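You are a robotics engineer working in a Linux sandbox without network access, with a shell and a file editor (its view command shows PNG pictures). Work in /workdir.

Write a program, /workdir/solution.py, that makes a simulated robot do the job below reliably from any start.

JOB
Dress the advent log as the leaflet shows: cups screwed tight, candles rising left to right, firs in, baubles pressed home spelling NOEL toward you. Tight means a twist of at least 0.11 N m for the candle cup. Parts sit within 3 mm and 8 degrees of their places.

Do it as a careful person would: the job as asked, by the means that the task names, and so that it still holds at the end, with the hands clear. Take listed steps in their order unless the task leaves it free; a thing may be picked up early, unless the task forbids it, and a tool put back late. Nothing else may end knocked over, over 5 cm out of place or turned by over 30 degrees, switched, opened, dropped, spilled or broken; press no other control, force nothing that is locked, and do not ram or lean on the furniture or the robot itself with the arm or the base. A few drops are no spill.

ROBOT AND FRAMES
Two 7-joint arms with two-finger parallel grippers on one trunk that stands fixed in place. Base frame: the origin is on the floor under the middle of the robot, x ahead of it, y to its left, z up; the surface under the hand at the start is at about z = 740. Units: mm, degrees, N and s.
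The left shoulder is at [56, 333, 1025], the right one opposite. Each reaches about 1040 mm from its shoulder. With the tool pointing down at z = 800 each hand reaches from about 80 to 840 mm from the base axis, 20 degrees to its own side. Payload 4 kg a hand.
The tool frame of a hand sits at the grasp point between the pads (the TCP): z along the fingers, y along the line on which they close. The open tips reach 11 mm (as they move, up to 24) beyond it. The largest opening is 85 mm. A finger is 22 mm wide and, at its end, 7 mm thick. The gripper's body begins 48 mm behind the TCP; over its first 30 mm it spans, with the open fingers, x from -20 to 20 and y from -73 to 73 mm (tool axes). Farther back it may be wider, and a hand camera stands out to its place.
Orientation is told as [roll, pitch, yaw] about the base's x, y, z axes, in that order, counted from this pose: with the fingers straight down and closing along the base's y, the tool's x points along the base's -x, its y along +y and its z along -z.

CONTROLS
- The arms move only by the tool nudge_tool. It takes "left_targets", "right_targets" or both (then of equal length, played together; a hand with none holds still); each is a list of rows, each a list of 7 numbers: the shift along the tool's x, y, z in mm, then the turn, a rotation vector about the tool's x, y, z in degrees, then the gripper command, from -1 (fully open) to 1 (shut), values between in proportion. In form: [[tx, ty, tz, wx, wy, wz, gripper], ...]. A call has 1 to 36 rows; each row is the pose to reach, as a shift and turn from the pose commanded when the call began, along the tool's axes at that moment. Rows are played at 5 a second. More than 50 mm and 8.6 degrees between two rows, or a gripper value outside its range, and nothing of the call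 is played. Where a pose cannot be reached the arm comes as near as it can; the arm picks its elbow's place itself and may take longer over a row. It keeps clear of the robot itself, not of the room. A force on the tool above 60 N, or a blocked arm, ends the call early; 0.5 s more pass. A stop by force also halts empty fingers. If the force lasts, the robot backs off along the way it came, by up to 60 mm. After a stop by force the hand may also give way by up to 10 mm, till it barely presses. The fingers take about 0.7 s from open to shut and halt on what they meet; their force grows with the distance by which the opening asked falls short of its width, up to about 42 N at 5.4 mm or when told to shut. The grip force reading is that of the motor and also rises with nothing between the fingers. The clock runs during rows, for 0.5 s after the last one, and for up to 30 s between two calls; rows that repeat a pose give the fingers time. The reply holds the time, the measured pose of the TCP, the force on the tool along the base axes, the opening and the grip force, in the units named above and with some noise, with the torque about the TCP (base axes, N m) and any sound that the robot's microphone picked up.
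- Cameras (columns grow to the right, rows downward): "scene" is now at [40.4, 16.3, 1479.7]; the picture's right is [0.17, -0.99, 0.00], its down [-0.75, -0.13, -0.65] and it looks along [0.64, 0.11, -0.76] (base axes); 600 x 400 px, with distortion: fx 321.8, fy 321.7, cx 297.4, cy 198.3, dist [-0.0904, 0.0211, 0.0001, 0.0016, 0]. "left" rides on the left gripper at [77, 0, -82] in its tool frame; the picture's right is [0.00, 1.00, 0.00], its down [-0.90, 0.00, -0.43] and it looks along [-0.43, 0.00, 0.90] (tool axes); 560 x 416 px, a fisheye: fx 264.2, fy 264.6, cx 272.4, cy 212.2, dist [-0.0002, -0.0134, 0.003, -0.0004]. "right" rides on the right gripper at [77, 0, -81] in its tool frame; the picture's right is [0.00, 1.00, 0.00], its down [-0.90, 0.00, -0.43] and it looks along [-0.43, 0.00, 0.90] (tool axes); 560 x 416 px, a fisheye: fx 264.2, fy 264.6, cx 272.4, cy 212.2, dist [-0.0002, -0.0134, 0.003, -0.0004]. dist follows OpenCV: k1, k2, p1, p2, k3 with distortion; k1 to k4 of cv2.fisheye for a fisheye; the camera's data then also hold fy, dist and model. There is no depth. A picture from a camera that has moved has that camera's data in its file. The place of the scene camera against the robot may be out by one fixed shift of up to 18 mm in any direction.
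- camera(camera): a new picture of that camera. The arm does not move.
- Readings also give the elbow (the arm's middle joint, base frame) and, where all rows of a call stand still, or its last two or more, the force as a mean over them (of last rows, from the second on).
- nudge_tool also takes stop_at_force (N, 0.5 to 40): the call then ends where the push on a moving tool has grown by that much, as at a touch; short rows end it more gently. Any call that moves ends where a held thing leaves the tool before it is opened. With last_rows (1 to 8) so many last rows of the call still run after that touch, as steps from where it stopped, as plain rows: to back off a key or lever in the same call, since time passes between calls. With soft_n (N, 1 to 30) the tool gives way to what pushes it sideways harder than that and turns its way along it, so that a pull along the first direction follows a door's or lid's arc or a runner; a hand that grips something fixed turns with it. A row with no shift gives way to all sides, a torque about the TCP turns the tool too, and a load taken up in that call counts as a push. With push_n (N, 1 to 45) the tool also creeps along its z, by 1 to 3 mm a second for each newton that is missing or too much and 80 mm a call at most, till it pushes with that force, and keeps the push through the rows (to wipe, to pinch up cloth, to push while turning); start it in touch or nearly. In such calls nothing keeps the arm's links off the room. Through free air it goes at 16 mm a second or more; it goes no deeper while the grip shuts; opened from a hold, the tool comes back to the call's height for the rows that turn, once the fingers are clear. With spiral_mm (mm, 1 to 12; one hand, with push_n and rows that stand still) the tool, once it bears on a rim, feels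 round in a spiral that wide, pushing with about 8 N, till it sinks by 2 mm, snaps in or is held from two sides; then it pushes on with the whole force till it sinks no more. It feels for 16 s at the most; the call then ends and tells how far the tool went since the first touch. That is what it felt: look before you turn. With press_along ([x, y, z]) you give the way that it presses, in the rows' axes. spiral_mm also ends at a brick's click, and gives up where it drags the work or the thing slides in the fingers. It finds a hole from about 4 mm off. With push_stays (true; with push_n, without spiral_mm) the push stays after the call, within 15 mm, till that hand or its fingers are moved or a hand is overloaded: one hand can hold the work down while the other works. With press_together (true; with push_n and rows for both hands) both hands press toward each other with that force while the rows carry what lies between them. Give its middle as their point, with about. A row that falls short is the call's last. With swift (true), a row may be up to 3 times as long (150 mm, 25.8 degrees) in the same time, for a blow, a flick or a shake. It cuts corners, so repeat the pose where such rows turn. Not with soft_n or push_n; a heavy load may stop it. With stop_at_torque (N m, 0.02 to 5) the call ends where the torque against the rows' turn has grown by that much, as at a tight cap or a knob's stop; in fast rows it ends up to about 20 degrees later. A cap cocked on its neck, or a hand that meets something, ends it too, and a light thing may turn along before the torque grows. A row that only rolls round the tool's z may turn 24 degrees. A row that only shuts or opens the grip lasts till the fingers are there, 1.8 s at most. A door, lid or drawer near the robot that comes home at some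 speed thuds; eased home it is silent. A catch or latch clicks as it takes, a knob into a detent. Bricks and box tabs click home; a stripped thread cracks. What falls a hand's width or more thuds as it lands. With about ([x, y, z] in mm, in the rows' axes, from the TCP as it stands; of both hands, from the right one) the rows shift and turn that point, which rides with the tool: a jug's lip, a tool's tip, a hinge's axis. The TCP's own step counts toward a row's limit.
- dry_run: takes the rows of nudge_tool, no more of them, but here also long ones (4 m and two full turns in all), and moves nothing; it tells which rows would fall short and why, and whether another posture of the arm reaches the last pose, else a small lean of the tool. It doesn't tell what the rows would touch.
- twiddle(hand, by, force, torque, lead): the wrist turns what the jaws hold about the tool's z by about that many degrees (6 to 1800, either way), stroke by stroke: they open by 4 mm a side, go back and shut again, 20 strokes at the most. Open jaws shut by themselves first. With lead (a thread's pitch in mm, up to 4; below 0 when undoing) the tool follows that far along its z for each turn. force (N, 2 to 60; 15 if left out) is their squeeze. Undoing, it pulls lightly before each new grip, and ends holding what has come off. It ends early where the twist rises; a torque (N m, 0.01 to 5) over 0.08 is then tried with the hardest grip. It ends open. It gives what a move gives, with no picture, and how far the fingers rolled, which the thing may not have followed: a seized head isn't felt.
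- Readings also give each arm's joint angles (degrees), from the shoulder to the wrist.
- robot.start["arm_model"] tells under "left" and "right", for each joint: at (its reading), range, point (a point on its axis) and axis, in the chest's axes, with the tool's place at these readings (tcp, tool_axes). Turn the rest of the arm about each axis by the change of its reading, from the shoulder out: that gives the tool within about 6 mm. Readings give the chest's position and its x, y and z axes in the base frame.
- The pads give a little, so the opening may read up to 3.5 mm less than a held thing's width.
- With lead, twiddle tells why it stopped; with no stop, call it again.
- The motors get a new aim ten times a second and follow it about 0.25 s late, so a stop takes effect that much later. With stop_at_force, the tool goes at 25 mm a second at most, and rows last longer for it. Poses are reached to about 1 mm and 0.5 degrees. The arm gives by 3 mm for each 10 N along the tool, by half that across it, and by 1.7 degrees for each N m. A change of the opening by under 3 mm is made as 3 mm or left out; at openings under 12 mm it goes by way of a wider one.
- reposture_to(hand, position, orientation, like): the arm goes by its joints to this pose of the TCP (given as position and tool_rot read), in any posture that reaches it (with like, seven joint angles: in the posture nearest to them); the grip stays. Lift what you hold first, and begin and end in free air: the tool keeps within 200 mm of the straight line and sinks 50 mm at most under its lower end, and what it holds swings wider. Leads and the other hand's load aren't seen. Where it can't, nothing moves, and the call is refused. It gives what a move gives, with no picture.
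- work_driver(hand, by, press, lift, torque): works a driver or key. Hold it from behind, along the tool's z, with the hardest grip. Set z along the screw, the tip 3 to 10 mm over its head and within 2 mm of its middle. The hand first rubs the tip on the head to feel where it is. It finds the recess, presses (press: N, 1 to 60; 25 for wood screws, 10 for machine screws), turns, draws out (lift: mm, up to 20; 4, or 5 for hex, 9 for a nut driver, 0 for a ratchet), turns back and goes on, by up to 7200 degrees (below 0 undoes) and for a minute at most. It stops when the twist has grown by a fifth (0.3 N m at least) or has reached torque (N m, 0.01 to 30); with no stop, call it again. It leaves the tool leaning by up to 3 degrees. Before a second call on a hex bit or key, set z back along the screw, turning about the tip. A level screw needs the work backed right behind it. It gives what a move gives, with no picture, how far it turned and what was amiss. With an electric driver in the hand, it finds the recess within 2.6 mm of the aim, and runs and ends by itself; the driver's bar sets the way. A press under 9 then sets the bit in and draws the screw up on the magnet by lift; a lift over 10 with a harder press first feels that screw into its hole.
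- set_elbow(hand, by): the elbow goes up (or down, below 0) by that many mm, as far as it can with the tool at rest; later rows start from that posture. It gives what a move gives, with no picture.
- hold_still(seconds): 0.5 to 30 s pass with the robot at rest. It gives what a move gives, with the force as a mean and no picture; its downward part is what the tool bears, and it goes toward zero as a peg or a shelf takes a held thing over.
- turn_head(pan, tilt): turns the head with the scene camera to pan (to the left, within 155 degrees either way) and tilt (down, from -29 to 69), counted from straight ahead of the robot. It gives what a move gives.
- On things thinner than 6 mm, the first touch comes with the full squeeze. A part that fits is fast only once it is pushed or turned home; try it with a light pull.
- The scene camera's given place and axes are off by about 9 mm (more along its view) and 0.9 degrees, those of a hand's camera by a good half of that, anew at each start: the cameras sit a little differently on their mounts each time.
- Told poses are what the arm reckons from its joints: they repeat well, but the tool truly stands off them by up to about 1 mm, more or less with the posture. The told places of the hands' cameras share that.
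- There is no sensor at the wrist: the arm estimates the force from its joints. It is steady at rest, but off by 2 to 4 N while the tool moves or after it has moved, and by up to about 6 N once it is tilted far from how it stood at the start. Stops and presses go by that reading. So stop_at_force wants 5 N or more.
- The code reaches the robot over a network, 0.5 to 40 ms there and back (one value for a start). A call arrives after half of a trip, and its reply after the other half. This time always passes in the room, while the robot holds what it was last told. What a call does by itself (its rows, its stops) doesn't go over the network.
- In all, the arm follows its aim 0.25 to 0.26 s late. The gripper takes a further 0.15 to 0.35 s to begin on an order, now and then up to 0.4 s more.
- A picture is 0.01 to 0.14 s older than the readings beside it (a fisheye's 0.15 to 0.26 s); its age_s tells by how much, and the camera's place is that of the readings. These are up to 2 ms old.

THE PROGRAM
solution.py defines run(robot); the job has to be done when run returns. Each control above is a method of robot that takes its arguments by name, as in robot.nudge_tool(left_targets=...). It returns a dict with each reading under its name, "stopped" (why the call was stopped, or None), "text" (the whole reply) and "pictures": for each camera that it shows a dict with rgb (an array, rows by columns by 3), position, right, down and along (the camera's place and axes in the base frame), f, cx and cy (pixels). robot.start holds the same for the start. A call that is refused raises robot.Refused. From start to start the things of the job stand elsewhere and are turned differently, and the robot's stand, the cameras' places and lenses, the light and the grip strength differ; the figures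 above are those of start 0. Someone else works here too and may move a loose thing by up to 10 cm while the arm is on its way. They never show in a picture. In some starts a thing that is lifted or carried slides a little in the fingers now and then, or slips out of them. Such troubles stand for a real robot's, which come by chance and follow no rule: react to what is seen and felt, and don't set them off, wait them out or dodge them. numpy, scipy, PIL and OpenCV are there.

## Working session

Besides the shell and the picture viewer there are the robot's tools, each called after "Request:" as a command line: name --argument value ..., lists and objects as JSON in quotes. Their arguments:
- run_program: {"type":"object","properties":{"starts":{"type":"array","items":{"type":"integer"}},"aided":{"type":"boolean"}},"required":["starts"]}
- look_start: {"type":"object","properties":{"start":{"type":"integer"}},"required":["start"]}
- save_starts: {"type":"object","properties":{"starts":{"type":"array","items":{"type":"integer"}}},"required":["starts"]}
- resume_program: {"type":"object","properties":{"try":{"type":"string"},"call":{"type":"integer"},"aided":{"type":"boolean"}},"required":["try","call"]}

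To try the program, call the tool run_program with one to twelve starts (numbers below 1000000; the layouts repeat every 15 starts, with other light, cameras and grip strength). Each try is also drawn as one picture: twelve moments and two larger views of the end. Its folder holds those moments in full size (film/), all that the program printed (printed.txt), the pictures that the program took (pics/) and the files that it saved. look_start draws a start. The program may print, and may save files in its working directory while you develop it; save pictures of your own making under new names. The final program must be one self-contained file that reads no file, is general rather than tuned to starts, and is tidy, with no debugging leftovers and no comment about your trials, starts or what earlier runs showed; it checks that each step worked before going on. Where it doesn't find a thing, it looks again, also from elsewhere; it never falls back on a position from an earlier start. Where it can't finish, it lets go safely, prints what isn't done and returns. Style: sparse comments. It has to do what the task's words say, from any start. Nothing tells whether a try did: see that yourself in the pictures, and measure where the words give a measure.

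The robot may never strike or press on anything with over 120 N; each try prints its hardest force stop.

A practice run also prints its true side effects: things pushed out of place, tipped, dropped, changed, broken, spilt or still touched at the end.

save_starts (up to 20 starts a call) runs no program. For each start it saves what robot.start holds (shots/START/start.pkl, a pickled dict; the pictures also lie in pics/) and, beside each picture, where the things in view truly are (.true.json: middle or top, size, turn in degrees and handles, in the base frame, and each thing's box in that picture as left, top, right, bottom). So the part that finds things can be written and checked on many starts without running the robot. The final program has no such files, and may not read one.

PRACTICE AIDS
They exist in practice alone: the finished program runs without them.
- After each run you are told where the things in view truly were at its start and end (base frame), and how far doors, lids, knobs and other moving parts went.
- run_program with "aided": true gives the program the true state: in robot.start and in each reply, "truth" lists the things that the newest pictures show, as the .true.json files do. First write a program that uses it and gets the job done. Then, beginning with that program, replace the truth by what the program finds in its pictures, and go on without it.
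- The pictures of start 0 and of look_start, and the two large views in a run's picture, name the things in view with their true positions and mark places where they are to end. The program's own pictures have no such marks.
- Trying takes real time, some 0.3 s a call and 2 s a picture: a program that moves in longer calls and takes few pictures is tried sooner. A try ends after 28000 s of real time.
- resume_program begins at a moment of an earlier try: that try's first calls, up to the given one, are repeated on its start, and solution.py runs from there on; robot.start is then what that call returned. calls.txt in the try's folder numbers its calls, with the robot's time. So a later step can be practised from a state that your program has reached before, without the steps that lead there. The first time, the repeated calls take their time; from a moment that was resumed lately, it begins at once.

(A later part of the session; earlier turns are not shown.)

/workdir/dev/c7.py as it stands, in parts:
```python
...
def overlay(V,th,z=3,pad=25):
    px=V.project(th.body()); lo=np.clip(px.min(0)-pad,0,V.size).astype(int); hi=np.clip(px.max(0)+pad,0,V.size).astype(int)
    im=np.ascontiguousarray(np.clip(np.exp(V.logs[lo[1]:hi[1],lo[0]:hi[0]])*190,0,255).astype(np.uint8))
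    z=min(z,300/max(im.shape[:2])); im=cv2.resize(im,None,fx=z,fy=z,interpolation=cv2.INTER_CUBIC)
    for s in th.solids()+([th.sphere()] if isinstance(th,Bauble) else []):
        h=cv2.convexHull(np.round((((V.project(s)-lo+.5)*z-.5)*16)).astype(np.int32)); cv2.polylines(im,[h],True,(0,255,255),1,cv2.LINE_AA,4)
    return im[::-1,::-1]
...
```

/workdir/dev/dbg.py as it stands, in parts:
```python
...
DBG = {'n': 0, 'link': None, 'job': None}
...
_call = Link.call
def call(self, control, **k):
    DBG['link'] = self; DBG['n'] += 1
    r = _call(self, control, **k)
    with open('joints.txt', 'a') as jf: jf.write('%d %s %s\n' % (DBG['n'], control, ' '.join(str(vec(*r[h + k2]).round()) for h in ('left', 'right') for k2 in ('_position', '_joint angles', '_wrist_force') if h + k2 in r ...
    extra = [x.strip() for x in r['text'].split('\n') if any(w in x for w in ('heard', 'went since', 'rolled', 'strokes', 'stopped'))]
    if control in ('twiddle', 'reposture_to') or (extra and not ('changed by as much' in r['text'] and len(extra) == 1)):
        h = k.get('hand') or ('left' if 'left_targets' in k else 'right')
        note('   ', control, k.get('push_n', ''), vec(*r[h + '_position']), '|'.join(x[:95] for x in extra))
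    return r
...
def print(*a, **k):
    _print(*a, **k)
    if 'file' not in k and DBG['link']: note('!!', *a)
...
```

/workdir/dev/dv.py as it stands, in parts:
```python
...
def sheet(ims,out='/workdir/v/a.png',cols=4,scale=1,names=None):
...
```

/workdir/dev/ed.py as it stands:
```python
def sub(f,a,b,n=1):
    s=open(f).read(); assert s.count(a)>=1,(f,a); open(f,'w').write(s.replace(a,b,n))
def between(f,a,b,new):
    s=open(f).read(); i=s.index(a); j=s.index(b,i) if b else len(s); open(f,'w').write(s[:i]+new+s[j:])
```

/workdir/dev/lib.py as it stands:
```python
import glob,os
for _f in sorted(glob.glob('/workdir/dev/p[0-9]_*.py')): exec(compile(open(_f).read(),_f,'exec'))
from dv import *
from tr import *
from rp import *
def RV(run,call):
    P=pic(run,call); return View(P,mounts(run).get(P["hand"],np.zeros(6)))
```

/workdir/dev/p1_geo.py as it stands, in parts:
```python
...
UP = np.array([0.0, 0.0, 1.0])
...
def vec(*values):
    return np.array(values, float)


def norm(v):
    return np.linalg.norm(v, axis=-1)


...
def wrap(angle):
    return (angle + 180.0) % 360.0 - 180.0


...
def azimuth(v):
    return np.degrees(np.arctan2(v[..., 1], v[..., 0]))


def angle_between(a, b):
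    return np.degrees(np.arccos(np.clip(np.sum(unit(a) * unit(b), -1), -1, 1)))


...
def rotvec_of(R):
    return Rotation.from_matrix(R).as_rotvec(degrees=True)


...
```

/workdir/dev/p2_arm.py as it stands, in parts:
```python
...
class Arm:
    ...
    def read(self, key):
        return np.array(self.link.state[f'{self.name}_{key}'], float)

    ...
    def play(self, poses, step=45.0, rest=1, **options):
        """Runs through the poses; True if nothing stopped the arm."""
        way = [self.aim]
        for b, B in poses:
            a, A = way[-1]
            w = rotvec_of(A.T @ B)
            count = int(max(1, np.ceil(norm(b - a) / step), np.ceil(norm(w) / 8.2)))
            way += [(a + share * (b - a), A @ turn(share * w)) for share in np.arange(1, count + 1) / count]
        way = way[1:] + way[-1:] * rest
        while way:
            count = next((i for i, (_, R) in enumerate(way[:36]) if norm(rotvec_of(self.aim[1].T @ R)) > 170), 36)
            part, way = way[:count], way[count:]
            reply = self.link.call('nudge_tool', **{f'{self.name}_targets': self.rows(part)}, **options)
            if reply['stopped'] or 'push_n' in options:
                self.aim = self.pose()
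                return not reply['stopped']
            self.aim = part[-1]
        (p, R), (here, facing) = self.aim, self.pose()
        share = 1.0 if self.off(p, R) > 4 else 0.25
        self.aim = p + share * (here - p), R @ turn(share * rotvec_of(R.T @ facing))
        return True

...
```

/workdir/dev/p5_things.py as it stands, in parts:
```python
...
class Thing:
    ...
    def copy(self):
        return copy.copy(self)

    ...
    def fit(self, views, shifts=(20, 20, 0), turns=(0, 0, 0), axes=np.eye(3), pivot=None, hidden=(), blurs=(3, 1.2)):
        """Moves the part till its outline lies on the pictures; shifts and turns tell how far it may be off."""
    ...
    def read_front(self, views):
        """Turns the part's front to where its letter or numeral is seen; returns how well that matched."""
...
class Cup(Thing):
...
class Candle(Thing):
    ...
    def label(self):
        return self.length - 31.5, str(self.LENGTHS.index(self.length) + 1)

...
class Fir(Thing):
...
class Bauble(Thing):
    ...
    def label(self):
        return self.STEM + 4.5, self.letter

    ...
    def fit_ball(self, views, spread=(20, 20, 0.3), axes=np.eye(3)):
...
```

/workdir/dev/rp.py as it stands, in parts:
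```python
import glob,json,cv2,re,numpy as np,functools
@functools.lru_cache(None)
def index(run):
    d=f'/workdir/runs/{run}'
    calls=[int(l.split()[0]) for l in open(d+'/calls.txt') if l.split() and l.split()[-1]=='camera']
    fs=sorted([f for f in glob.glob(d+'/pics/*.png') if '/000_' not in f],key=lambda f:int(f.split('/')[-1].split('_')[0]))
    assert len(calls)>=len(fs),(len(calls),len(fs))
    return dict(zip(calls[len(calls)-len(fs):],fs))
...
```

```bash
cd /workdir/runs && for s in 50 53; do echo == $s; grep -v "survey\|mount\|reposture_to was\|not in sight\|twiddle\|  reposture" 015_start$s/notes.txt | awk '/== cup 1/{f=1} f' | cut -c1-175 | sed 's/the commanded pose.*//; s/nudge_tool//; s/  */ /g' | awk -v s=$s '(s==50 && NR<150) || s==53' | grep -v "^\[[0-9]* [0-9]*s\] leave\|== \|in -\?0\.[0-9].*calls [3-6] " | head -70; done
```

```text
== 50
[205 488s] take cup [ 368. -383.9 767.5] -30 err [0. 0.1 0. ] tilt 0/0 yaw -90/164 m 0.98
[213 499s] hold1 err [-0.3 0.4 0.1] tilt 0/0 yaw -90/164 -> foot [-1.2 1.1 2.8] err [-1.7 1.3 2.9] tilt 1/0 yaw -90/164 m 0.99 c 0.89 d 133
[215 502s] in -0.2 [-0.2 0.2] calls 2 [480. -76.8 -90.9] err [-0. 0.2 0.1]
[227 615s] take cup [ 422.9 -326.3 767.5] -30 err [0.9 0.7 0. ] tilt 0/0 yaw -90/60 m 0.97
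[232 622s] [ 423.3 -326.6 802.5] stopped in row 1 (right hand): the held thing left the tool; 
[232 622s] !! cup 2: the right arm was stopped: stopped in row 1 (right hand): the held thing left the tool; 
[241 648s] !! cup 2: the cup is no longer where it was seen
[251 674s] take cup [ 445.4 -403.3 767.5] -30 err [0.4 0.7 0. ] tilt 0/0 yaw -90/-106 m 0.97
[259 685s] hold1 err [0.4 0. 0.3] tilt 0/0 yaw -90/-106 -> foot [-5. 2.7 5.8] err [-4.1 2.4 6.1] tilt 2/0 yaw -90/-106 m 0.99 c 0.81 d 128
[274 800s] take cup [ 514. -338.2 767.5] -30 err [1. 0.8 0. ] tilt 0/0 yaw -90/57 m 0.97
[282 811s] hold1 err [ 0.6 -0.2 0.2] tilt 0/0 yaw -90/58 -> foot [-6.2 3.6 6.1] err [-4.9 3. 6.3] tilt 3/0 yaw -90/58 m 1.00 c 0.80 d 127
[284 814s] in -0.1 [ 0. -0.1] calls 2 [480.7 -77. -90.9] err [ 0.7 -0. 0.1]
[296 929s] take cup [ 606.6 -352.9 767.5] -30 err [0.6 0.1 0. ] tilt 0/0 yaw -90/-103 m 0.97
[304 939s] hold1 err [-0.3 0.4 -0.2] tilt 0/1 yaw -90/-103 -> foot [-4.9 3. 5.5] err [-4.8 3.2 5.3] tilt 2/1 yaw -90/-103 m 1.00 c 0.82 d 128
[306 942s] in 0.1 [ 0.2 -0.6] calls 2 [480.7 -76.6 -90.9] err [-0.3 0.4 0.1]
[320 1062s] take candle [ 771.4 -389.8 836. ] 10 err [ 1.4 0.2 -0.5] tilt 0/0 yaw -80/-80 m 0.95
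[330 1081s] hold1 err [ 1.2 -0. -0.4] tilt 0/0 yaw -91/-91 -> foot [0.7 0. 3.2] err [-2.6 0.2 2.6] tilt 5/0 yaw -91/-91 m 0.98 c 0.76 d 173
[330 1081s] read 4 0.84 err [ 1.2 -0. -0.4] tilt 0/0 yaw -90/-91
[348 1125s] take candle [ 697.1 -338.2 821. ] 11 err [ 1.1 -0.2 0. ] tilt 0/0 yaw -79/-80 m 0.95
[360 1146s] hold1 err [ 0.2 -0.3 -0.3] tilt 0/0 yaw -91/-92 -> foot [-0.2 -0.1 2.4] err [-3. -0.2 2. ] tilt 4/0 yaw -91/-92 m 0.99 c 0.74 d 162
[360 1146s] read 3 0.83 err [ 0.2 -0.3 -0.3] tilt 0/0 yaw -91/-92
[362 1150s] in -0.1 [ 0.1 -0.3] calls 2 [480.9 -76.8 -90.8] err [-0.1 0.2 0.2]
[377 1190s] take candle [ 759.9 -327. 806. ] 10 err [ 0.9 -0. -0.5] tilt 0/0 yaw -80/-80 m 0.95
[387 1210s] hold1 err [ 0.9 0.1 -0.6] tilt 0/0 yaw -91/-91 -> foot [ 0.4 -0.1 3.1] err [-3.2 0.1 2.2] tilt 7/0 yaw -91/-91 m 0.99 c 0.71 d 150
[387 1210s] read 2 0.83 err [ 0.9 0.1 -0.6] tilt 0/0 yaw -93/-91
[406 1256s] take candle [ 708.1 -401.2 791. ] 9 err [ 1.1 -0.2 0. ] tilt 0/0 yaw -81/-80 m 0.95
[417 1276s] hold1 err [ 0.8 -0.4 0.2] tilt 0/0 yaw -91/-81 -> foot [-1.1 0. 1.9] err [-2.3 -0.3 2. ] tilt 4/0 yaw -91/-81 m 0.93 c 0.70 d 139
[417 1276s] read 1 0.75 err [ 0.8 -0.4 0.2] tilt 0/0 yaw -81/-81
[439 1325s] take fir [751.4 250.9 820. ] -90 err [-0.6 -0.1 0. ] tilt 0/0 yaw -90/-91 m 0.99
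[448 1340s] hold1 err [ 0.2 0. -0.3] tilt 0/0 yaw 89/89 -> foot [0.7 0.6 0. ] err [ 0.6 1. -0.3] tilt 1/0 yaw 90/89 m 0.00 c 0.00 d 168
[468 1385s] take fir [750. 170.8 820. ] -91 err [-1. -0.2 -0. ] tilt 0/0 yaw -91/-91 m 0.99
[479 1399s] hold1 err [-0.5 0.4 -0.2] tilt 0/0 yaw -91/-91 -> foot [0. 0. 0.] err [-0.5 0.4 -0.2] tilt 0/0 yaw -91/-91 m 0.00 c 0.00 d 168
[481 1402s] in -0.0 [-0.2 -0.7] calls 2 [480.5 -76.2 -90.9] err [-0.5 0.8 0.1]
[491 1426s] read N 0.76 err [2. 0.2 0.5] tilt 0/0 yaw -91/-91
[493 1428s] read N 0.74 err [ 0.8 -0.2 0.5] tilt 0/0 yaw -91/-91
[494 1429s] take bauble N [666.2 176.8 797. ] -1 err [ 0.8 -0.2 0.5] tilt 0/0 yaw -91/-91 m 0.00
[502 1440s] hold1 err [0.5 0.6 0.4] tilt 0/0 yaw -91/-91 -> foot [-15.5 0.1 3.7] err [-2.8 0.4 1.7] tilt 21/0 yaw -91/-91 m 0.97 c 0.52 d 126
[504 1443s] hold2 err [ 0.5 -0.4 0.4] tilt 0/0 yaw -91/-91 -> foot [-3.1 -0.3 1. ] err [ 0.3 -0.7 1.2] tilt 5/0 yaw -91/-91 m 0.85 c 0.45 d 286
[505 1446s] read N 0.70 err [ 0.3 -0.7 1.2] tilt 5/0 yaw -91/-91
[509 1451s] NOT IN 14.8 [-0.7 0.5] calls 4 [481.8 -76.9 -90.7] err [0.8 0.1 0.3]
[513 1456s] hold1 err [ 0. -0.1 1.1] tilt 0/5 yaw -91/-91 -> foot [-0.9 0.7 -1.6] err [ 1.2 0.2 -0.6] tilt 4/5 yaw -91/-91 m 0.92 c 0.46 d 136
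[515 1458s] hold2 err [ 0. -0.1 1.1] tilt 0/5 yaw -91/-91 -> foot [ 2. 0.5 -1.2] err [ 1.2 0.2 -0.2] tilt 1/5 yaw -91/-91 m 0.88 c 0.41 d 290
[516 1461s] read N 0.69 err [ 1.2 0.2 -0.2] tilt 1/5 yaw -92/-91
[533 1482s] 10 [449.2 22.4 821.5] heard: snap
[533 1482s] in -0.6 [0.9 0. ] calls 17 [481.6 -77.1 -90.7] err [ 0.6 -0.1 0.3]
[545 1506s] take bauble O [474.2 299. 768.6] -85 err [1.1 0.1 0.3] tilt 62/62 yaw 95/94 m 0.96
[556 1523s] hold1 err [0.1 0. 0.1] tilt 0/1 yaw -89/-90 -> foot [ 0.7 -2.9 1.1] err [ 0.7 -2. 1.1] tilt 1/1 yaw -89/-90 m 0.89 c 0.44 d 130
[558 1526s] in 0.1 [ 0. -0.1] calls 2 [670.1 212.2 -90.6] err [1.1 0.2 0.4]
[562 1533s] read O 0.78 err [ 0.6 -0.3 0.5] tilt 0/0 yaw -90/-90
[564 1536s] read O 0.77 err [0.5 0.3 0.6] tilt 0/0 yaw -89/-90
[565 1537s] take bauble O [593. 247.6 797.1] 17 err [0.5 0.3 0.6] tilt 0/0 yaw -89/-90 m 0.96
[573 1549s] hold1 err [ 0.1 -0.1 0.7] tilt 0/0 yaw -91/-91 -> foot [-4.6 -1.9 0.5] err [-1.3 -1. 1. ] tilt 6/0 yaw -91/-91 m 0.94 c 0.45 d 135
[575 1552s] hold2 err [ 0.1 -0.1 0.7] tilt 0/0 yaw -91/-91 -> foot [-1.5 -1.2 0.1] err [-0.2 -0.8 0.8] tilt 2/0 yaw -91/-91 m 0.89 c 0.43 d 288
[576 1555s] read O 0.77 err [-0.2 -0.8 0.8] tilt 2/0 yaw -91/-91
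[582 1562s] NOT IN 14.6 [0.2 0.2] calls 6 [481.2 -77.2 -90.7] err [ 0.2 -0.2 0.3]
[586 1567s] hold1 err [-0. -1. 0.4] tilt 0/2 yaw -91/-91 -> foot [-2.8 0.4 0.7] err [-1.9 -1. 1. ] tilt 2/2 yaw -91/-91 m 0.94 c 0.43 d 135
[588 1570s] hold2 err [-0. 0. 0.4] tilt 0/2 yaw -91/-91 -> foot [ 0.7 1.3 -2.5] err [ 3.2 1.1 -2.2] tilt 4/2 yaw -91/-91 m 0.91 c 0.47 d 291
[589 1572s] read O 0.54 err [ 3.2 1.1 -2.2] tilt 4/2 yaw -95/-91
[593 1579s] in 3.8 [0. 0.9] calls 4 [481.8 -76.9 -90.7] err [0.8 0.1 0.3]
[594 1580s] 20 [447.6 -44.4 821.8] heard: snap
[608 1606s] take bauble E [619.3 310.9 769.4] -78 err [ 0.7 -0.3 -0.4] tilt 91/91 yaw -48/128 m 0.76
[624 1634s] take bauble E [468.6 295.2 768.9] 91 err [ 0.8 -0. 0.7] tilt 62/62 yaw -89/-93 m 0.89
[632 1646s] hold1 err [0.1 0.2 1. ] tilt 0/1 yaw -90/-92 -> foot [ 0.3 -4.1 0. ] err [ 0.4 -0.6 0.9] tilt 6/1 yaw -90/-92 m 0.92 c 0.63 d 130
[640 1658s] read E 0.71 err [1.2 0.4 0.5] tilt 0/0 yaw -93/-92
[642 1660s] read E 0.72 err [1.8 0.4 0.5] tilt 0/0 yaw -92/-92
[643 1661s] take bauble E [594.2 248.5 797. ] -2 err [1.8 0.4 0.5] tilt 0/0 yaw -92/-92 m 0.89
[651 1673s] hold1 err [ 1.6 -0. 0.3] tilt 0/0 yaw -91/-90 -> foot [-15.8 0.2 2.9] err [-2.1 0.2 0.9] tilt 21/0 yaw -91/-90 m 0.97 c 0.51 d 126
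[653 1676s] hold2 err [ 1.6 -0. 0.3] tilt 0/0 yaw -91/-90 -> foot [-3. -0.1 0.1] err [1. 0.1 0.3] tilt 4/0 yaw -91/-90 m 0.86 c 0.45 d 289
[654 1679s] read E 0.71 err [1. 0.1 0.3] tilt 4/0 yaw -91/-90
[660 1686s] NOT IN 13.8 [0.3 0.3] calls 6 [481.2 -77.3 -90.6] err [ 0.2 -0.3 0.4]
== 53
[143 338s] take cup [ 352.7 -312.7 767.5] -70 err [-0.3 0.3 0. ] tilt 0/0 yaw -90/-90 m 0.98
[151 349s] hold1 err [-0.9 0.1 -0.4] tilt 0/1 yaw -50/-50 -> foot [-1.9 1.5 2.8] err [-3. 1.5 2.4] tilt 1/1 yaw -50/-50 m 0.99 c 0.86 d 134
[166 463s] take cup [ 431.9 -328.4 767.5] -30 err [-0.1 0.6 0. ] tilt 0/0 yaw -90/148 m 0.97
[187 505s] take cup [ 424.7 -315. 767.5] -30 err [-0.3 -0. 0. ] tilt 0/0 yaw -90/147 m 0.97
[207 546s] take cup [ 424.4 -315.8 767.5] -30 err [-0.6 0.2 0. ] tilt 0/0 yaw -90/147 m 0.97
[227 587s] take cup [ 424.5 -316.3 767.5] -30 err [0.5 0.7 0. ] tilt 0/0 yaw -90/147 m 0.97
[247 629s] take cup [ 425.1 -311.7 767.5] -30 err [0.1 0.3 0. ] tilt 0/0 yaw -90/146 m 0.97
[267 671s] take cup [ 423.4 -315.8 767.5] -30 err [-0.6 0.2 0. ] tilt 0/0 yaw -90/142 m 0.97
[287 712s] take cup [ 420. -316.3 767.5] -30 err [-0. -0.3 0. ] tilt 0/0 yaw -90/142 m 0.97
[307 755s] take cup [ 427.5 -315.6 767.5] -30 err [-0.5 0.4 0. ] tilt 0/0 yaw -90/137 m 0.97
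[327 796s] take cup [ 424.1 -316.3 767.5] -30 err [ 0.1 -0.3 0. ] tilt 0/0 yaw -90/135 m 0.98
[347 839s] take cup [ 424.6 -316.8 767.5] -30 err [-0.4 0.2 0. ] tilt 0/0 yaw -90/135 m 0.97
[367 880s] take cup [ 424. -315.2 767.5] -30 err [-0. -0.2 0. ] tilt 0/0 yaw -90/135 m 0.97
[375 890s] hold1 err [-0.7 -0.4 0.1] tilt 0/0 yaw -90/135 -> foot [-5. 3.1 5.5] err [-4.8 2.1 5.6] tilt 4/0 yaw -90/135 m 1.00 c 0.81 d 130
[377 893s] in -0.1 [ 0.1 -0.3] calls 2 [489.2 8.9 -89.3] err [-0.8 -0.1 0.7]
[390 1035s] take candle [ 806. -321.6 836. ] -1 err [ 1. 0.4 -0.5] tilt 0/0 yaw -91/-91 m 0.95
[398 1045s] hold1 err [ 0.5 -0.3 -1. ] tilt 0/1 yaw -89/-90 -> foot [ 1.2 0.5 10.7] err [-5.1 -0.1 9.3] tilt 7/1 yaw -90/-90 m 0.99 c 0.71 d 169
[400 1048s] hold2 err [ 0.5 -0.3 -1. ] tilt 0/1 yaw -89/-90 -> foot [-0.1 0.2 7.3] err [-0.9 0. 6.3] tilt 1/1 yaw -89/-90 m 0.98 c 0.67 d 255
[401 1052s] read 4 0.85 err [-0.9 0. 6.3] tilt 1/1 yaw -86/-90
[404 1056s] in 6.8 [ 0.4 -0.2] calls 3 [489.3 8.7 -89.4] err [-0.7 -0.3 -0.4]
[418 1087s] take candle [ 742.4 -255.8 821. ] -1 err [0.4 0.2 0. ] tilt 0/0 yaw -91/-91 m 0.95
[450 1145s] take candle [ 806.6 -257. 806. ] -1 err [ 0.6 1. -0.5] tilt 0/0 yaw -91/-91 m 0.95
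[458 1156s] hold1 err [-0.6 0.7 0.2] tilt 0/0 yaw -89/-89 -> foot [0.3 0.1 1.7] err [-3.2 0.8 1.8] tilt 4/0 yaw -89/-89 m 0.96 c 0.81 d 152
[458 1156s] read 2 0.83 err [-0.6 0.7 0.2] tilt 0/0 yaw -92/-89
[460 1160s] in -1.1 [0.4 0.1] calls 2 [489.8 9. -89.4] err [-0.2 0. -0.4]
[474 1191s] take candle [ 740.9 -319.6 791. ] 0 err [-0.1 0.4 0. ] tilt 0/0 yaw -90/-91 m 0.95
[484 1204s] hold1 err [-1.1 0.5 -0.7] tilt 0/0 yaw -90/-91 -> foot [-0.4 0. 1.7] err [-4.4 0.5 0.9] tilt 5/0 yaw -89/-91 m 0.98 c 0.71 d 141
[484 1204s] read 1 0.76 err [-1.1 0.5 -0.7] tilt 0/0 yaw -91/-91
[505 1251s] take fir [776.2 352.2 820. ] -87 err [-2.8 0.2 0. ] tilt 0/0 yaw -87/-87 m 0.98
[511 1265s] [ 490.6 -141.9 888.2] heard: thud|stopped in row 6 (left hand): the held thing left the tool; 
[511 1265s] !! fir 2: the left arm was stopped: stopped in row 6 (left hand): the held thing left the tool; 
[538 1318s] read E 0.73 err [-1.4 -0.2 0.4] tilt 0/0 yaw -89/-87
[540 1320s] read E 0.73 err [-1.9 0.4 0.4] tilt 0/0 yaw -87/-87
[541 1321s] take bauble E [689.5 343.3 796.9] 3 err [-1.9 0.4 0.4] tilt 0/0 yaw -87/-87 m 0.00
[551 1335s] hold1 err [-2. 0.4 0.1] tilt 0/0 yaw -89/-89 -> foot [-12.9 -0.7 1.5] err [-3.2 0.1 -0.5] tilt 21/0 yaw -89/-89 m 0.94 c 0.47 d 139
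[553 1338s] hold2 err [-2. 1.4 0.1] tilt 0/0 yaw -89/-89 -> foot [-0.1 -0.1 -2.6] err [ 1.8 1.3 -2.8] tilt 7/0 yaw -89/-89 m 0.88 c 0.45 d 292
[554 1341s] read E 0.72 err [ 1.8 1.3 -2.8] tilt 7/0 yaw -91/-89
[556 1345s] in 4.1 [0.1 0.5] calls 2 [489.1 9.9 -89.2] err [-0.9 0.9 -0.2]
[557 1346s] 20 [454.2 -23.9 822.4] heard: snap
[567 1374s] read N 0.78 err [-1.9 0.5 0.5] tilt 0/0 yaw -87/-87
[569 1376s] read N 0.78 err [-2.5 0.5 0.5] tilt 0/0 yaw -87/-87
[570 1377s] take bauble N [692.9 273.3 797. ] 3 err [-2.5 0.5 0.5] tilt 0/0 yaw -87/-87 m 0.00
[578 1388s] hold1 err [-1.6 0.7 0.1] tilt 0/0 yaw -89/-89 -> foot [-14.1 -0.9 2. ] err [-3.4 0.5 -0.3] tilt 22/0 yaw -89/-89 m 0.95 c 0.47 d 137
[580 1391s] hold2 err [-1.6 0.7 0.1] tilt 0/0 yaw -89/-89 -> foot [-1.3 -0.1 -0.7] err [-0.8 0.7 -0.7] tilt 3/0 yaw -89/-89 m 0.90 c 0.41 d 291
[581 1394s] read N 0.71 err [-1.8 1.7 -0.7] tilt 3/0 yaw -89/-89
[586 1400s] NOT IN 12.1 [-0.2 0.5] calls 5 [489.2 9.9 -89.2] err [-0.8 0.9 -0.2]
[590 1404s] hold1 err [-0.9 1.4 -1.2] tilt 0/2 yaw -89/-89 -> foot [-2.6 -0.1 0.5] err [-1. 1.4 -0.8] tilt 4/2 yaw -89/-89 m 0.92 c 0.47 d 146
[592 1408s] hold2 err [-0.9 0.4 -1.2] tilt 0/2 yaw -89/-89 -> foot [-0.5 0.1 -2.2] err [ 3.1 0.4 -3.7] tilt 8/2 yaw -89/-89 m 0.90 c 0.47 d 292
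[593 1411s] read N 0.70 err [ 3.1 1.4 -3.7] tilt 8/2 yaw -91/-89
[597 1417s] in 5.4 [0. 0.1] calls 4 [489.4 9.7 -89.3] err [-0.6 0.7 -0.3]
[599 1420s] 32 [453. 107.7 819.4] heard: snap
[612 1450s] take bauble O [490.9 360.3 768.5] 45 err [-1.4 -0.1 0.3] tilt 62/62 yaw -135/-136 m 0.77
[620 1462s] hold1 err [-0.4 0.1 0. ] tilt 0/2 yaw -92/-90 -> foot [-2. -2.9 1.6] err [-1.3 -2. 1.6] tilt 3/2 yaw -92/-90 m 0.92 c 0.56 d 140
[627 1474s] read O 0.72 err [ 0.1 -0.1 0.5] tilt 0/0 yaw -92/-90
[629 1476s] read O 0.77 err [-2.4 0. 0.5] tilt 0/0 yaw -91/-90
[630 1478s] take bauble O [613. 340. 797.] -1 err [-2.4 0. 0.5] tilt 0/0 yaw -91/-90 m 0.77
[634 1484s] !! bauble O: the bauble cannot be brought to its place
[649 1517s] take bauble O [479.9 361.9 768.6] 90 err [-1.1 0.7 0.3] tilt 62/62 yaw -90/0 m 0.95
[657 1528s] hold1 err [-0.8 0.2 0.3] tilt 0/1 yaw -90/0 -> foot [-0.6 -2.8 0.2] err [-1.3 -1. 0.5] tilt 3/1 yaw -90/0 m 0.92 c 0.58 d 141
[659 1532s] in 0.2 [0. 0.2] calls 2 [694. 308.1 -86.8] err [-1. 0.1 0.2]
[663 1538s] read O 0.20 err [-2.3 -0.3 0.5] tilt 0/0 yaw -90/0
[667 1553s] take bauble O [615.7 338.7 798. ] -42 err [-2.3 -0.3 0.5] tilt 0/0 yaw -90/0 m 0.95
[676 1571s] read O 0.78 err [-1.5 0.9 0.6] tilt 0/0 yaw -95/-95
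[680 1584s] read O 0.78 err [-2.5 0.9 0.6] tilt 0/0 yaw -95/-95
[681 1585s] take bauble O [610.9 338.1 797.1] -5 err [-2.5 0.9 0.6] tilt 0/0 yaw -95/-95 m 0.95
[690 1605s] !! bauble O: the left hand met something on its way down
[705 1639s] take bauble O [483.6 348.3 768.6] 90 err [-1.3 0. 0.3] tilt 62/62 yaw -90/-1 m 0.97
[713 1650s] hold1 err [-1. -0.4 -0.5] tilt 0/1 yaw -90/-1 -> foot [-0.6 -2.5 1.4] err [-1.3 -2.3 0.9] tilt 1/1 yaw -90/-1 m 0.93 c 0.56 d 140
[717 1656s] NOT IN 13.8 [ 0.4 -0.4] calls 4 [692.8 305.9 93.2] err [ -1.2 -1.1 179.2]
[722 1660s] hold1 err [-0.3 -0.9 -0.6] tilt 0/1 yaw -90/-1 -> foot [-0.6 -1.8 0.9] err [-0.6 -1.5 0.3] tilt 2/1 yaw -90/-1 m 0.91 c 0.58 d 141
```

```bash
cd /workdir/runs && cat > /workdir/dev/holds.py <<'EOF'
import re,sys,glob,numpy as np
for run in sorted(glob.glob('/workdir/runs/'+sys.argv[1]+'*')):
    first=False; n=0; out=[]
    for l in open(run+'/notes.txt'):
        if ' take ' in l: first=True; what=' '.join(l.split('take ')[1].split('[')[0].split()); tk=l
        m=re.search(r'hold1 err \[(.*?)\] tilt (\d+)/(\d+) yaw (\S+)/(\S+)',l)
        if m and first:
            first=False; n+=1
            e=np.array(m[1].split(),float); e0=np.array(re.search(r'err \[(.*?)\]',tk)[1].split(),float); dy=(float(m[4])-float(m[5])+180)%360-180
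            if 'cup' in what: dy=0
            if np.linalg.norm(e)>2.2 or abs(int(m[2])-int(m[3]))>2 or abs(dy)>4: out.append('   %s %s e%s (take %s) tilt %s/%s dyaw %.0f'%(l.split()[0],what,e,e0,m[2],m[3],dy))
        if 'left the tool' in l and '!!' not in l: out.append('   LOST '+l[:90].strip())
    print(run[-11:],n); print('\n'.join(out))
EOF
python3 /workdir/dev/holds.py 015
```

```text
015_start45 10

015_start46 14
   [643 bauble E e[ 0.2  0.1 -0.8] (take [-0.2 -0.7  0. ]) tilt 0/1 dyaw 23
015_start47 11
   LOST [48 113s]     nudge_tool  [637.5  45.4 810.5] stopped in row 21 (right hand): the held thi
   LOST [71 168s]     nudge_tool  [477.8 128.8 810.4] stopped in row 23 (right hand): the held thi
015_start48 12

015_start49 19
   [448 bauble N e[1.1 0.3 0.2] (take [0.1 0.5 0.4]) tilt 0/0 dyaw -73
   [620 bauble O e[ 2.8 -0.3 -6. ] (take [0.5 0.6 0.5]) tilt 0/1 dyaw 0
   [672 bauble L e[ 1.8 -0.1 -3.5] (take [0.9 0.2 0.4]) tilt 0/0 dyaw 0
015_start50 17
   LOST [99 231s]     nudge_tool  [501.3 -50.7 810.3] stopped in row 21 (right hand): the held thi
   LOST [123 286s]     nudge_tool  [ 422.  -109.7  810.4] stopped in row 16 (right hand): the held
   LOST [232 622s]     nudge_tool  [ 423.3 -326.6  802.5] stopped in row 1 (right hand): the held
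   [417 candle e[ 0.8 -0.4  0.2] (take [ 1.1 -0.2  0. ]) tilt 0/0 dyaw -10
   LOST [714 1765s]     nudge_tool  [400.8 355.8 794.4] stopped in row 3 (left hand): the held thi
   [741 bauble L e[-0.3  0.7  0.6] (take [0.4 0.5 0.3]) tilt 0/1 dyaw -12
015_start52 16
   [584 bauble N e[ 0.8 -0.3  0.5] (take [ 0.7 -0.2  0.4]) tilt 0/1 dyaw -125
   [724 bauble O e[ 0.8 -0.1 -1.2] (take [ 0.1 -0.5  0.3]) tilt 0/3 dyaw -21
   [760 bauble O e[ 0.2 -0.8 -1. ] (take [ 0.  -0.1  0.3]) tilt 0/1 dyaw -26
   [822 bauble L e[0.9 0.3 0.5] (take [ 1.4 -0.1  0.3]) tilt 0/0 dyaw 172
015_start53 15
   LOST [511 1265s]     nudge_tool  [ 490.6 -141.9  888.2] heard: thud|stopped in row 6 (left hand
   [657 bauble O e[-0.8  0.2  0.3] (take [-1.1  0.7  0.3]) tilt 0/1 dyaw -90
   [713 bauble O e[-1.  -0.4 -0.5] (take [-1.3  0.   0.3]) tilt 0/1 dyaw -89
   [752 bauble O e[-0.6 -0.1 -0.3] (take [-0.9  0.1  0.3]) tilt 0/1 dyaw -88
   [793 bauble O e[-0.8  0.3  0. ] (take [-1.1  0.5  0.3]) tilt 0/0 dyaw -88
   [829 bauble O e[-0.3  1.2 -2.3] (take [-2.6  0.2  0.1]) tilt 0/1 dyaw 0
```

```bash
cd /workdir/dev && cat > g3.py <<'EOF'
from f2 import *
import sys
def load(run,c):
    d=pickle.load(open(f'/workdir/runs/{run}/d_refit_{c}.pkl','rb')); t=d['thing']
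    cs=[k for k in sorted(index(run)) if k<=c][-len(d['origins']):]
    Vs=[RV(run,k) for k in cs]
    for V,o,a in zip(Vs,d['origins'],d['axes']): V.origin,V.axes=o,a
    th={'cup':lambda:Cup(t['foot'],t['R']),'candle':lambda:Candle(t['foot'],t['R'],t['length']),'fir':lambda:Fir(t['foot'],t['R']),'bauble':lambda:Bauble(t['foot'],t['letter'],t['R'])}[t['name']]()
    th.foot=t['foot'].copy(); th.holder='hand'
    return d,th,Vs
if __name__=='__main__':
    ims=[]
    for a in sys.argv[1:]:
        run,c=a.split(':'); d,th,Vs=load(run,int(c))
        ims+=[overlay(V,th,z=5,pad=22) for V in Vs]
    sheet(ims,cols=6,scale=0.8)
EOF
python3 g3.py 015_start53:400 015_start53:553 015_start50:504 015_start50:575 015_start50:448 015_start50:274 015_start50:282 2>&1 | tail -3; python3 g3.py 015_start53:400 015_start53:553 015_start50:504 015_start50:575 015_start50:448  015_start50:282 015_start49:620
```

```text
    d=pickle.load(open(f'/workdir/runs/{run}/d_refit_{c}.pkl','rb')); t=d['thing']
                  ~~~~^^^^^^^^^^^^^^^^^^^^^^^^^^^^^^^^^^^^^^^^^^^^^
FileNotFoundError: [Errno 2] No such file or directory: '/workdir/runs/015_start50/d_refit_274.pkl'
```

View /workdir/v/a.png

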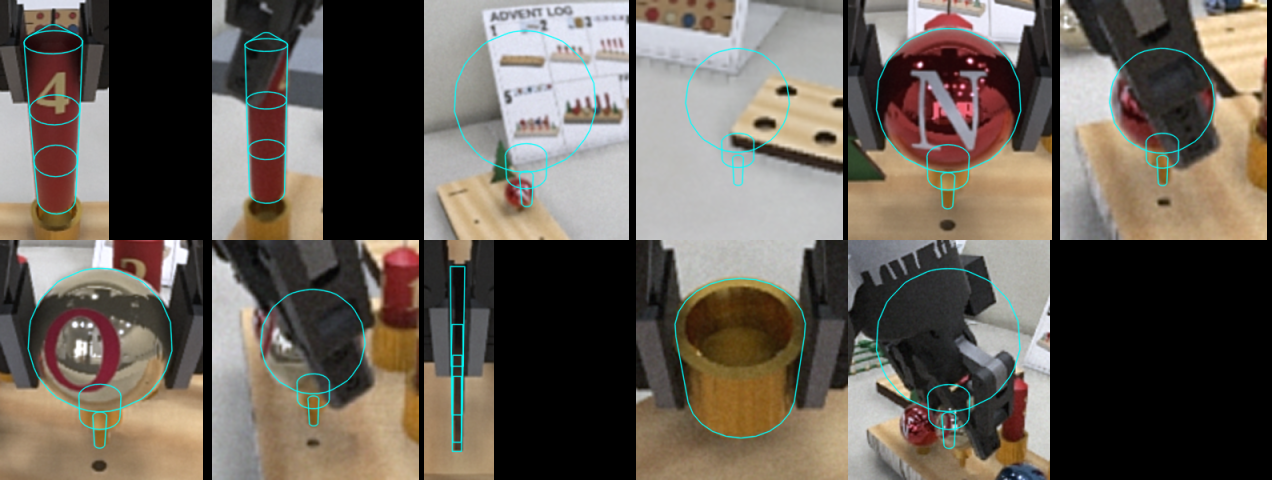

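```bash
cd /workdir/runs && sh() { awk -v a=$2 -v b=$3 '{n=substr($1,2)+0} n>=a && n<=b' 015_start$1/notes.txt | cut -c1-170 | sed 's/the commanded pose.*//; s/nudge_tool//; s/  */ /g'; }; echo 49; sh 49 612 640; echo 52; sh 52 660 730 | grep -v survey; echo 48; grep -A6 "take candle" 015_start48/notes.txt | grep "read\|leave" | cut -c1-100; ls 015_start53/pics | wc -l; grep -c camera 015_start53/calls.txt; ls 015_start53/pics | sed -n '7,12p;200,203p'; for s in 45 46 47 48 49 50 52 53; do grep -c "NOT IN" 015_start$s/notes.txt; done | xargs; grep -h "twiddle" 015_start50/notes.txt | cut -c1-220
```

```text
49
[612 1537s] take bauble O [589.9 251.6 797. ] 0 err [0.5 0.6 0.5] tilt 0/0 yaw -90/-90 m 0.99
[620 1549s] hold1 err [ 2.8 -0.3 -6. ] tilt 0/1 yaw -92/-92 -> foot [0.3 0.1 1.1] err [ 6.9 -0.4 -5.1] tilt 6/1 yaw -92/-92 m 0.89 c 0.50 d 137
[622 1551s] hold2 err [ 2.8 -0.3 -6. ] tilt 0/1 yaw -92/-92 -> foot [-0.7 0.3 0.2] err [ 7. -0.5 -6.1] tilt 8/1 yaw -92/-92 m 0.82 c 0.47 d 318
[623 1554s] read O 0.39 err [ 7. -0.5 -6.1] tilt 8/1 yaw -92/-92
[627 1560s] in 3.0 [ 0.6 -0. ] calls 4 [495.4 -76.9 -91.7] err [1.4 0.1 0.3]
[630 1565s] leave -11.9 gap 45.6
[632 1569s] == bauble L
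[638 1582s] survey [495.4 -76.9 -91.7] err [1.4 0.1 0.3] L
52
[663 1662s] take bauble O [355.9 299.4 768.6] 91 err [ 0. -0.8 0.3] tilt 62/62 yaw -89/-90 m 0.94
[668 1666s] !! bauble O: the left fingers closed to 39 mm instead of 45 mm
[680 1692s] take bauble O [358. 299.2 768.5] 88 err [-0.5 0. 0.3] tilt 62/62 yaw -92/-82 m 0.94
[685 1697s] !! bauble O: the left fingers closed to 40 mm instead of 45 mm
[697 1723s] take bauble O [360.2 299. 768.5] 86 err [ 0.2 -0.2 0.3] tilt 62/62 yaw -95/-74 m 0.95
[702 1728s] !! bauble O: the left fingers closed to 40 mm instead of 45 mm
[714 1753s] take bauble O [363. 298.5 768.5] 82 err [ 0.1 -0.5 0.3] tilt 62/62 yaw -98/-64 m 0.96
[724 1765s] hold1 err [ 0.8 -0.1 -1.2] tilt 0/3 yaw -90/-69 -> foot [-1.9 -2.6 0.5] err [ 0.3 -0.6 -0.8] tilt 4/3 yaw -90/-69 m 0.90 c 0.57 d 163
[729 1771s] NOT IN 12.8 [ 0.7 -0.7] calls 5 [ 669.5 379.2 -106. ] err [-0.5 -0.8 0. ]
48
[311 1016s] read 2 0.84 err [ 1.  -0.4  0.2] tilt 0/0 yaw -94/-90
[316 1024s] leave -0.1 gap 21.9
[338 1066s] read 1 0.76 err [ 0.9 -0.1 -0. ] tilt 0/0 yaw -91/-89
[343 1073s] leave 0.1 gap 21.9
414
204
006_left.json
006_left.png
007_right.json
007_right.png
013_left.json
013_left.png
493_right.png
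494_left.json
494_left.png
495_right.json
4 2 1 2 2 3 7 6
[216 568s]     twiddle  [512.1  21.8 813.2] fingers rolled: 1020.0|strokes: 6
[217 592s]     twiddle  [511.6  21.4 812.9] fingers rolled: 42.0|strokes: 2|stopped: the twist at the wrist rose to the torque asked for
[263 754s]     twiddle  [510.3 -45.1 814.4] fingers rolled: 1030.0|strokes: 6
[264 777s]     twiddle  [511.  -44.8 814.9] fingers rolled: 41.0|strokes: 2|stopped: the twist at the wrist rose to the torque asked for
[285 882s]     twiddle  [ 510.2 -110.3  813.6] fingers rolled: 1030.0|strokes: 6
[286 906s]     twiddle  [ 510.3 -110.2  813.6] fingers rolled: 32.0|strokes: 2|stopped: the twist at the wrist rose to the torque asked for
[307 1008s]     twiddle  [ 509.8 -176.4  813.9] fingers rolled: 1030.0|strokes: 6
[308 1031s]     twiddle  [ 510.  -176.7  814.3] fingers rolled: 43.0|strokes: 3|stopped: the twist at the wrist rose to the torque asked for
```

```bash
cd /workdir/runs && awk '$1>=609 && $1<=632' 015_start49/joints.txt | python3 -c "
import sys,re
for l in sys.stdin:
    a=re.findall(r'\[(.*?)\]',l); f=lambda s:' '.join(str(int(float(x))) for x in s.split())
    print(l.split()[0],l.split()[1][:3],f(a[0]),'|',f(a[2]))"; grep -n camera 015_start49/calls.txt | awk '{print $1}' | cut -d: -f2 | awk '$1>600 && $1<625' | xargs; ls 015_start49/pics | grep png | awk -F_ '$1>600 && $1<626' | xargs;  grep -c "refused" 015_start49/notes.txt; ls 015_start49/pics | tail -3; tail -3 015_start49/calls.txt
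```

```text
606 608 615 617 619
608_left.png 610_left.png 612_right.png
3
735_left.png
736_right.json
736_right.png
677 1667.1 s nudge_tool
678 1667.1 s camera
679 1667.2 s cameraTraceback (most recent call last):
  File "<string>", line 5, in <module>
    print(l.split()[0],l.split()[1][:3],f(a[0]),'|',f(a[2]))
                                          ~^^^
IndexError: list index out of range
```

```bash
cd /workdir/runs && awk '$1>=609 && $1<=632' 015_start49/joints.txt | python3 -c "
import sys,re
for l in sys.stdin:
    a=re.findall(r'\[(.*?)\]',l); f=lambda s:' '.join(str(int(float(x))) for x in s.split())
    if len(a)>2 and 'nud' in l: print(l.split()[0],f(a[0]),'|',f(a[2]))"; cd ../dev; python3 rp.py 015_start49 608 615 617 -c 3 -s 0.8
```

```text
610 591 251 859 | -3 2 -2
612 590 251 832 | -4 1 -1
613 590 252 797 | -3 0 -1
614 590 252 797 | -3 1 0
615 590 252 797 | -3 0 0
616 590 252 823 | -4 1 0
617 463 -43 866 | -3 2 -1
619 463 -42 848 | -3 1 0
621 463 -42 848 | -3 2 0
623 463 -42 848 | -3 2 0
624 456 -43 839 | -3 0 0
625 458 -42 838 | -5 1 -1
626 458 -43 839 | -4 1 -1
627 458 -43 824 | -4 2 -1
628 458 -43 824 | -8 6 20
629 459 -49 818 | -4 -1 28
630 460 -49 809 | -6 1 46
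631 460 -46 809 | -3 5 0
632 444 -42 830 | -5 2 -1
```

View /workdir/v/a.png

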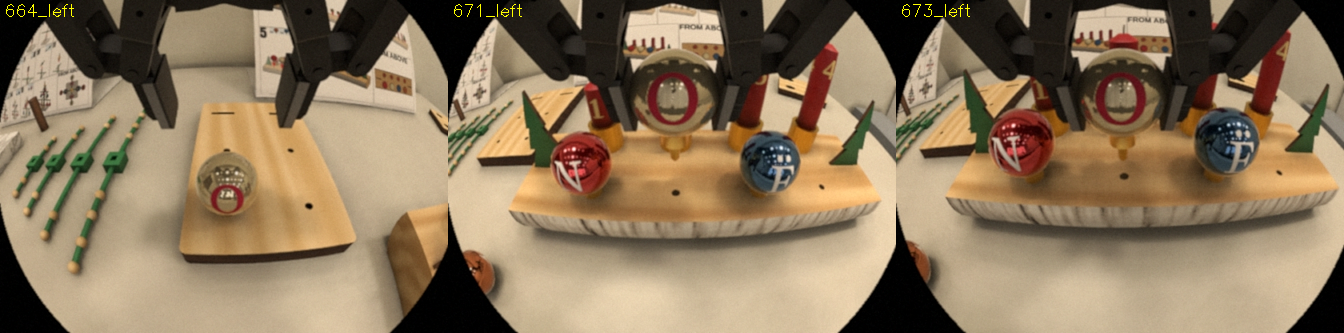

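```bash
cd /workdir/dev && cat >> rp.py <<'EOF'
@functools.lru_cache(None)
def real(run):
    return {int(l.split()[0]):i+1 for i,l in enumerate(open(f'/workdir/runs/{run}/joints.txt'))}
EOF
python3 - <<'EOF'
from ed import *
s=open('rp.py').read(); i=s.index("if __name__"); j=s.index("@functools.lru_cache(None)\ndef real"); open('rp.py','w').write(s[:i]+s[j:]+s[i:j])
sub('g3.py',"if k<=c]","if k<=real(run)[c]]")
sub('dbg.py',"""DBG['link'] = self; DBG['n'] += 1
    r = _call(self, control, **k)""","""DBG['link'] = self
    r = _call(self, control, **k); DBG['n'] += 1""")
EOF
cat > g4.py <<'EOF'
from g3 import *
def cases(pat,name):
    for f in sorted(glob.glob(f'/workdir/runs/{pat}*/d_refit_*.pkl')):
        run=f.split('/')[-2]; c=int(f.split('_')[-1][:-4]); d=pickle.load(open(f,'rb'))
        if d['thing']['name']==name and len(d['origins'])==1 and d['truth']: yield (run,c,*load(run,c))
if __name__=='__main__':
  E=[]
  for run,c,d,th,Vs in cases('015','bauble'):
    R=d['R']; t=d['truth']
    if t['tilt']>2: continue
    true=vec(*t['centre'])+UP*(44.5-34); e0=(th.middle-true)@R
    s=th.copy().fit_ball(Vs,(5,.4,5),R); e=(s.middle-true)@R; E.append(e)
    if norm(e)>2 or norm(e0)>2: print(run[-2:],c,th.letter,'lean %.0f'%angle_between(R[:,2],-UP),'before',e0,'after',e,'round %.2f'%s.roundness)
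  print(len(E),np.median(E,0),np.std(E,0))
EOF
python3 g4.py
```

```text
46 585 O lean 32 before [-0.7 -0.3 -0.4] after [ 0.1 -0.3 -2.2] round 0.99
46 675 E lean 22 before [-0.2  0.  -0.2] after [-1.6 -0.2  1.4] round 1.00
48 516 E lean 22 before [-1.7 -0.1  0.3] after [-1.9 -0.1  0.6] round 1.00
48 544 O lean 32 before [-0.8 -0.2 -0.6] after [ 0.4 -0.2 -2.1] round 1.00
48 610 L lean 32 before [-1.6 -0.7 -1. ] after [-1.4 -0.7 -0.5] round 1.00
48 630 L lean 22 before [-0.3  0.5 -0.8] after [-2.2  0.7  0.7] round 1.00
49 620 O lean 22 before [-0.6 -0.2  6.2] after [-5.9 -0.2  7.4] round 0.96
49 672 L lean 22 before [-0.6 -0.   3.4] after [-1.4 -0.   0.1] round 1.00
50 556 O lean 32 before [-0.3 -0.1 -0.5] after [ 0.6 -0.6 -2.3] round 1.00
50 586 O lean 24 before [-0.1 -0.9 -0.9] after [ 1.1 -0.7 -2.2] round 1.00
52 616 N lean 22 before [-1.1 -0.6  0.1] after [-3.1 -0.8  1.9] round 1.00
53 551 E lean 22 before [ 1.6  0.4 -1.3] after [-0.4  0.2  0.9] round 1.00
53 620 O lean 32 before [-0.4  0.4 -0.4] after [ 0.3  0.9 -2.7] round 1.00
53 713 O lean 32 before [ 0.4  1.  -0.2] after [ 1.1  1.2 -2.3] round 0.97
53 752 O lean 32 before [ 0.   0.6 -0.2] after [ 1.2  0.9 -1.8] round 0.97
53 763 O lean 32 before [-0.3  0.  -0.4] after [ 0.8  0.4 -2.2] round 0.96
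53 829 O lean 22 before [1.  1.2 1.5] after [-0.4  1.1 -0. ] round 0.99
65 [-0.4 -0.1 -0.2] [1.1 0.6 1.4]
```

```bash
cd /workdir/dev && cat > g5.py <<'EOF'
from g4 import *
for name in ('bauble','cup','candle'):
  E=[]
  for run,c,d,th,Vs in cases('015',name):
    R=d['R']; t=d['truth']
    if t['tilt']>2: continue
    true=vec(*t['centre'])+UP*(10.5 if name=='bauble' else 0); e0=(th.middle-true)@R
    if name=='bauble': s=th.copy().fit_ball(Vs,(.01,1,8),R)
    else: s=th.copy().fit(Vs,(0,1,8),(0,0,0),R,d['p'],d['hidden'])
    row=[*((s.middle-th.middle)@R)[1:],e0[2]]
    if name=='candle':
        s2=th.copy().fit(Vs,(0,1,8),(0,8,0),R,d['p'],d['hidden']); row+=[((s2.middle-th.middle)@R)[2],rotvec_of(th.R.T@s2.R)[1],th.length]
    E.append(row)
    if abs(row[1])>2 or abs(row[2])>2 or name=='candle': print(run[-2:],c,vec(*row),end=' ; ')
  print('\n',name,len(E),np.median(E,0),np.std(E,0))
EOF
python3 g5.py
```

```text
47 657 [ 0.4 -2.6 -0.3] ; 49 620 [-0.  -3.7  6.2] ; 49 672 [ 0.  -4.2  3.4] ; 53 829 [-0.3 -3.   1.5] ; 
 bauble 65 [ 0.  -0.1 -0.3] [0.4 1.  1.1]

 cup 28 [ 0.2 -0.3 -0. ] [0.3 0.4 0.3]
45 361 [ -0.3  -5.3   0.4  -5.8  -2.3 107. ] ; 46 328 [  0.2  -4.6   0.   -4.5  -0.2 107. ] ; 46 357 [ 0.3  0.1 -0.3 -0.7 -3.6 92. ] ; 47 389 [  0.6   0.2   0.3  -0.8  -2.7 107. ] ; 48 311 [ 0.5 -0.7  0.2 -0.8 -0.2 77. ] ; 48 338 [ 0.5 -0.2  0.3 -0.4 -1.1 62. ] ; 49 256 [ -0.6  -0.8   0.4   0.    3.  107. ] ; 49 286 [-0.4 -0.4  0.  -0.1  1.3 92. ] ; 49 316 [-0.4  0.1  0.1  0.1 -0.3 77. ] ; 49 342 [-0.3  0.6 -0.1  0.5  0.2 62. ] ; 50 330 [  0.3  -0.7   0.8  -1.9  -3.8 107. ] ; 50 360 [ 0.1 -0.8  0.3 -1.5 -3.3 92. ] ; 50 387 [ 0.2 -0.6  0.9 -1.  -2.4 77. ] ; 50 417 [ 0.3 -0.7  0.1 -0.9 -2.2 62. ] ; 52 353 [ 0.3 -0.6 -0.1 -0.6  0.2 92. ] ; 52 381 [ 0.4  0.1  0.  -0.6 -3.1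 77. ] ; 53 398 [  0.4  -8.    1.1  -8.2  -0.2 107. ] ; 53 458 [ 0.2 -0.6 -0.4 -0.1  1.  77. ] ; 53 484 [ 0.2 -0.1  0.2 -0.2 -1.6 62. ] ; 
 candle 19 [ 0.2 -0.6  0.2 -0.7 -1.1 92. ] [ 0.3  2.2  0.4  2.2  1.8 17. ]
```

```bash
cd /workdir/dev && cat > jl.py <<'EOF'
import sys,re
run,a,b,h=sys.argv[1],int(sys.argv[2]),int(sys.argv[3]),3*(sys.argv[4]=='r')
for l in open(f'/workdir/runs/{run}/joints.txt'):
    v=re.findall(r'\[(.*?)\]',l); f=lambda s:' '.join(str(int(float(x))) for x in s.split())
    if a<=int(l.split()[0])<=b and 'camera' not in l and len(v)>5: print(l.split()[0],l.split()[1][:3],f(v[h]),'|',f(v[h+1]),'|',f(v[h+2]))
EOF
python3 jl.py 015_start52 655 668 l; grep -B3 "a fir is not" ../runs/015_start50/notes.txt | cut -c1-170; cat > g6.py <<'EOF'
from g4 import *
import collections
E=collections.defaultdict(list)
for name in ('bauble','candle'):
  for run,c,d,th,Vs in cases('015',name):
    R=d['R']; t=d['truth']
    if t['tilt']>2 or angle_between(R[:,2],-UP)>29 or abs(wrap(t['yaw']+90))>15: continue
    if name=='bauble': s=th.copy().fit_ball(Vs,(.01,1,8),R)
    else: s=th.copy().fit(Vs,(0,1,0),(0,0,0),R,d['p'],d['hidden'])
    r=s.read_front(Vs); E[s.label()[1]].append(wrap(azimuth(s.front)+90-t['yaw']))
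for k,v in sorted(E.items()): print(k,vec(*v).round(),'%.1f'%np.median(v))
EOF
python3 g6.py
```

```text
655 nud 370 380 1090 | -95 -21 -42 115 -41 77 -96 | 0 -2 0
658 nud 383 276 830 | -124 -55 -107 110 -40 70 -107 | 0 0 1
660 nud 364 292 908 | -157 -21 -133 120 -34 62 65 | -1 0 1
661 nud 356 299 830 | -173 -37 -132 129 -57 65 172 | 1 0 1
663 nud 357 299 806 | -175 -40 -137 129 -60 62 175 | 1 -1 1
664 nud 357 298 802 | -175 -41 -137 130 -61 61 175 | 1 -1 0
665 nud 358 298 799 | -175 -41 -137 129 -61 61 175 | 1 0 1
666 nud 358 298 795 | -175 -42 -137 129 -62 61 176 | 1 0 1
667 nud 358 298 797 | -175 -42 -137 129 -62 61 175 | 0 1 4
668 nud 358 298 797 | -175 -42 -137 129 -62 61 175 | 0 1 4
[422 1283s] leave 0.0 gap 21.6
[424 1287s] == fir 2
[429 1298s] survey [481.  -76.9 -90.9] err [0.  0.1 0.1] N* O E L
[429 1298s] !! fir 2: a fir is not in sight
1 [ 1. -1.  2.  1.] 1.1
2 [-1. -1. -1. -0. -2.] -1.2
3 [ 2. -0.  2.  3.] 1.8
4 [2. 3. 2. 1. 2. 5.] 2.1
E [ 0. -1. -1. -1. -2. -2. -1. -2. -2.] -1.2
L [ 0.  1. -0.  1. -1.  1.  2.  0.] 0.5
N [ 0. -0. -2. -2. -0. -2.  1. -1. -1. -0. -0.] -0.4
O [-0. -1. -1. -2. -2. -2. -1. -2. -1. -0.] -1.3
```

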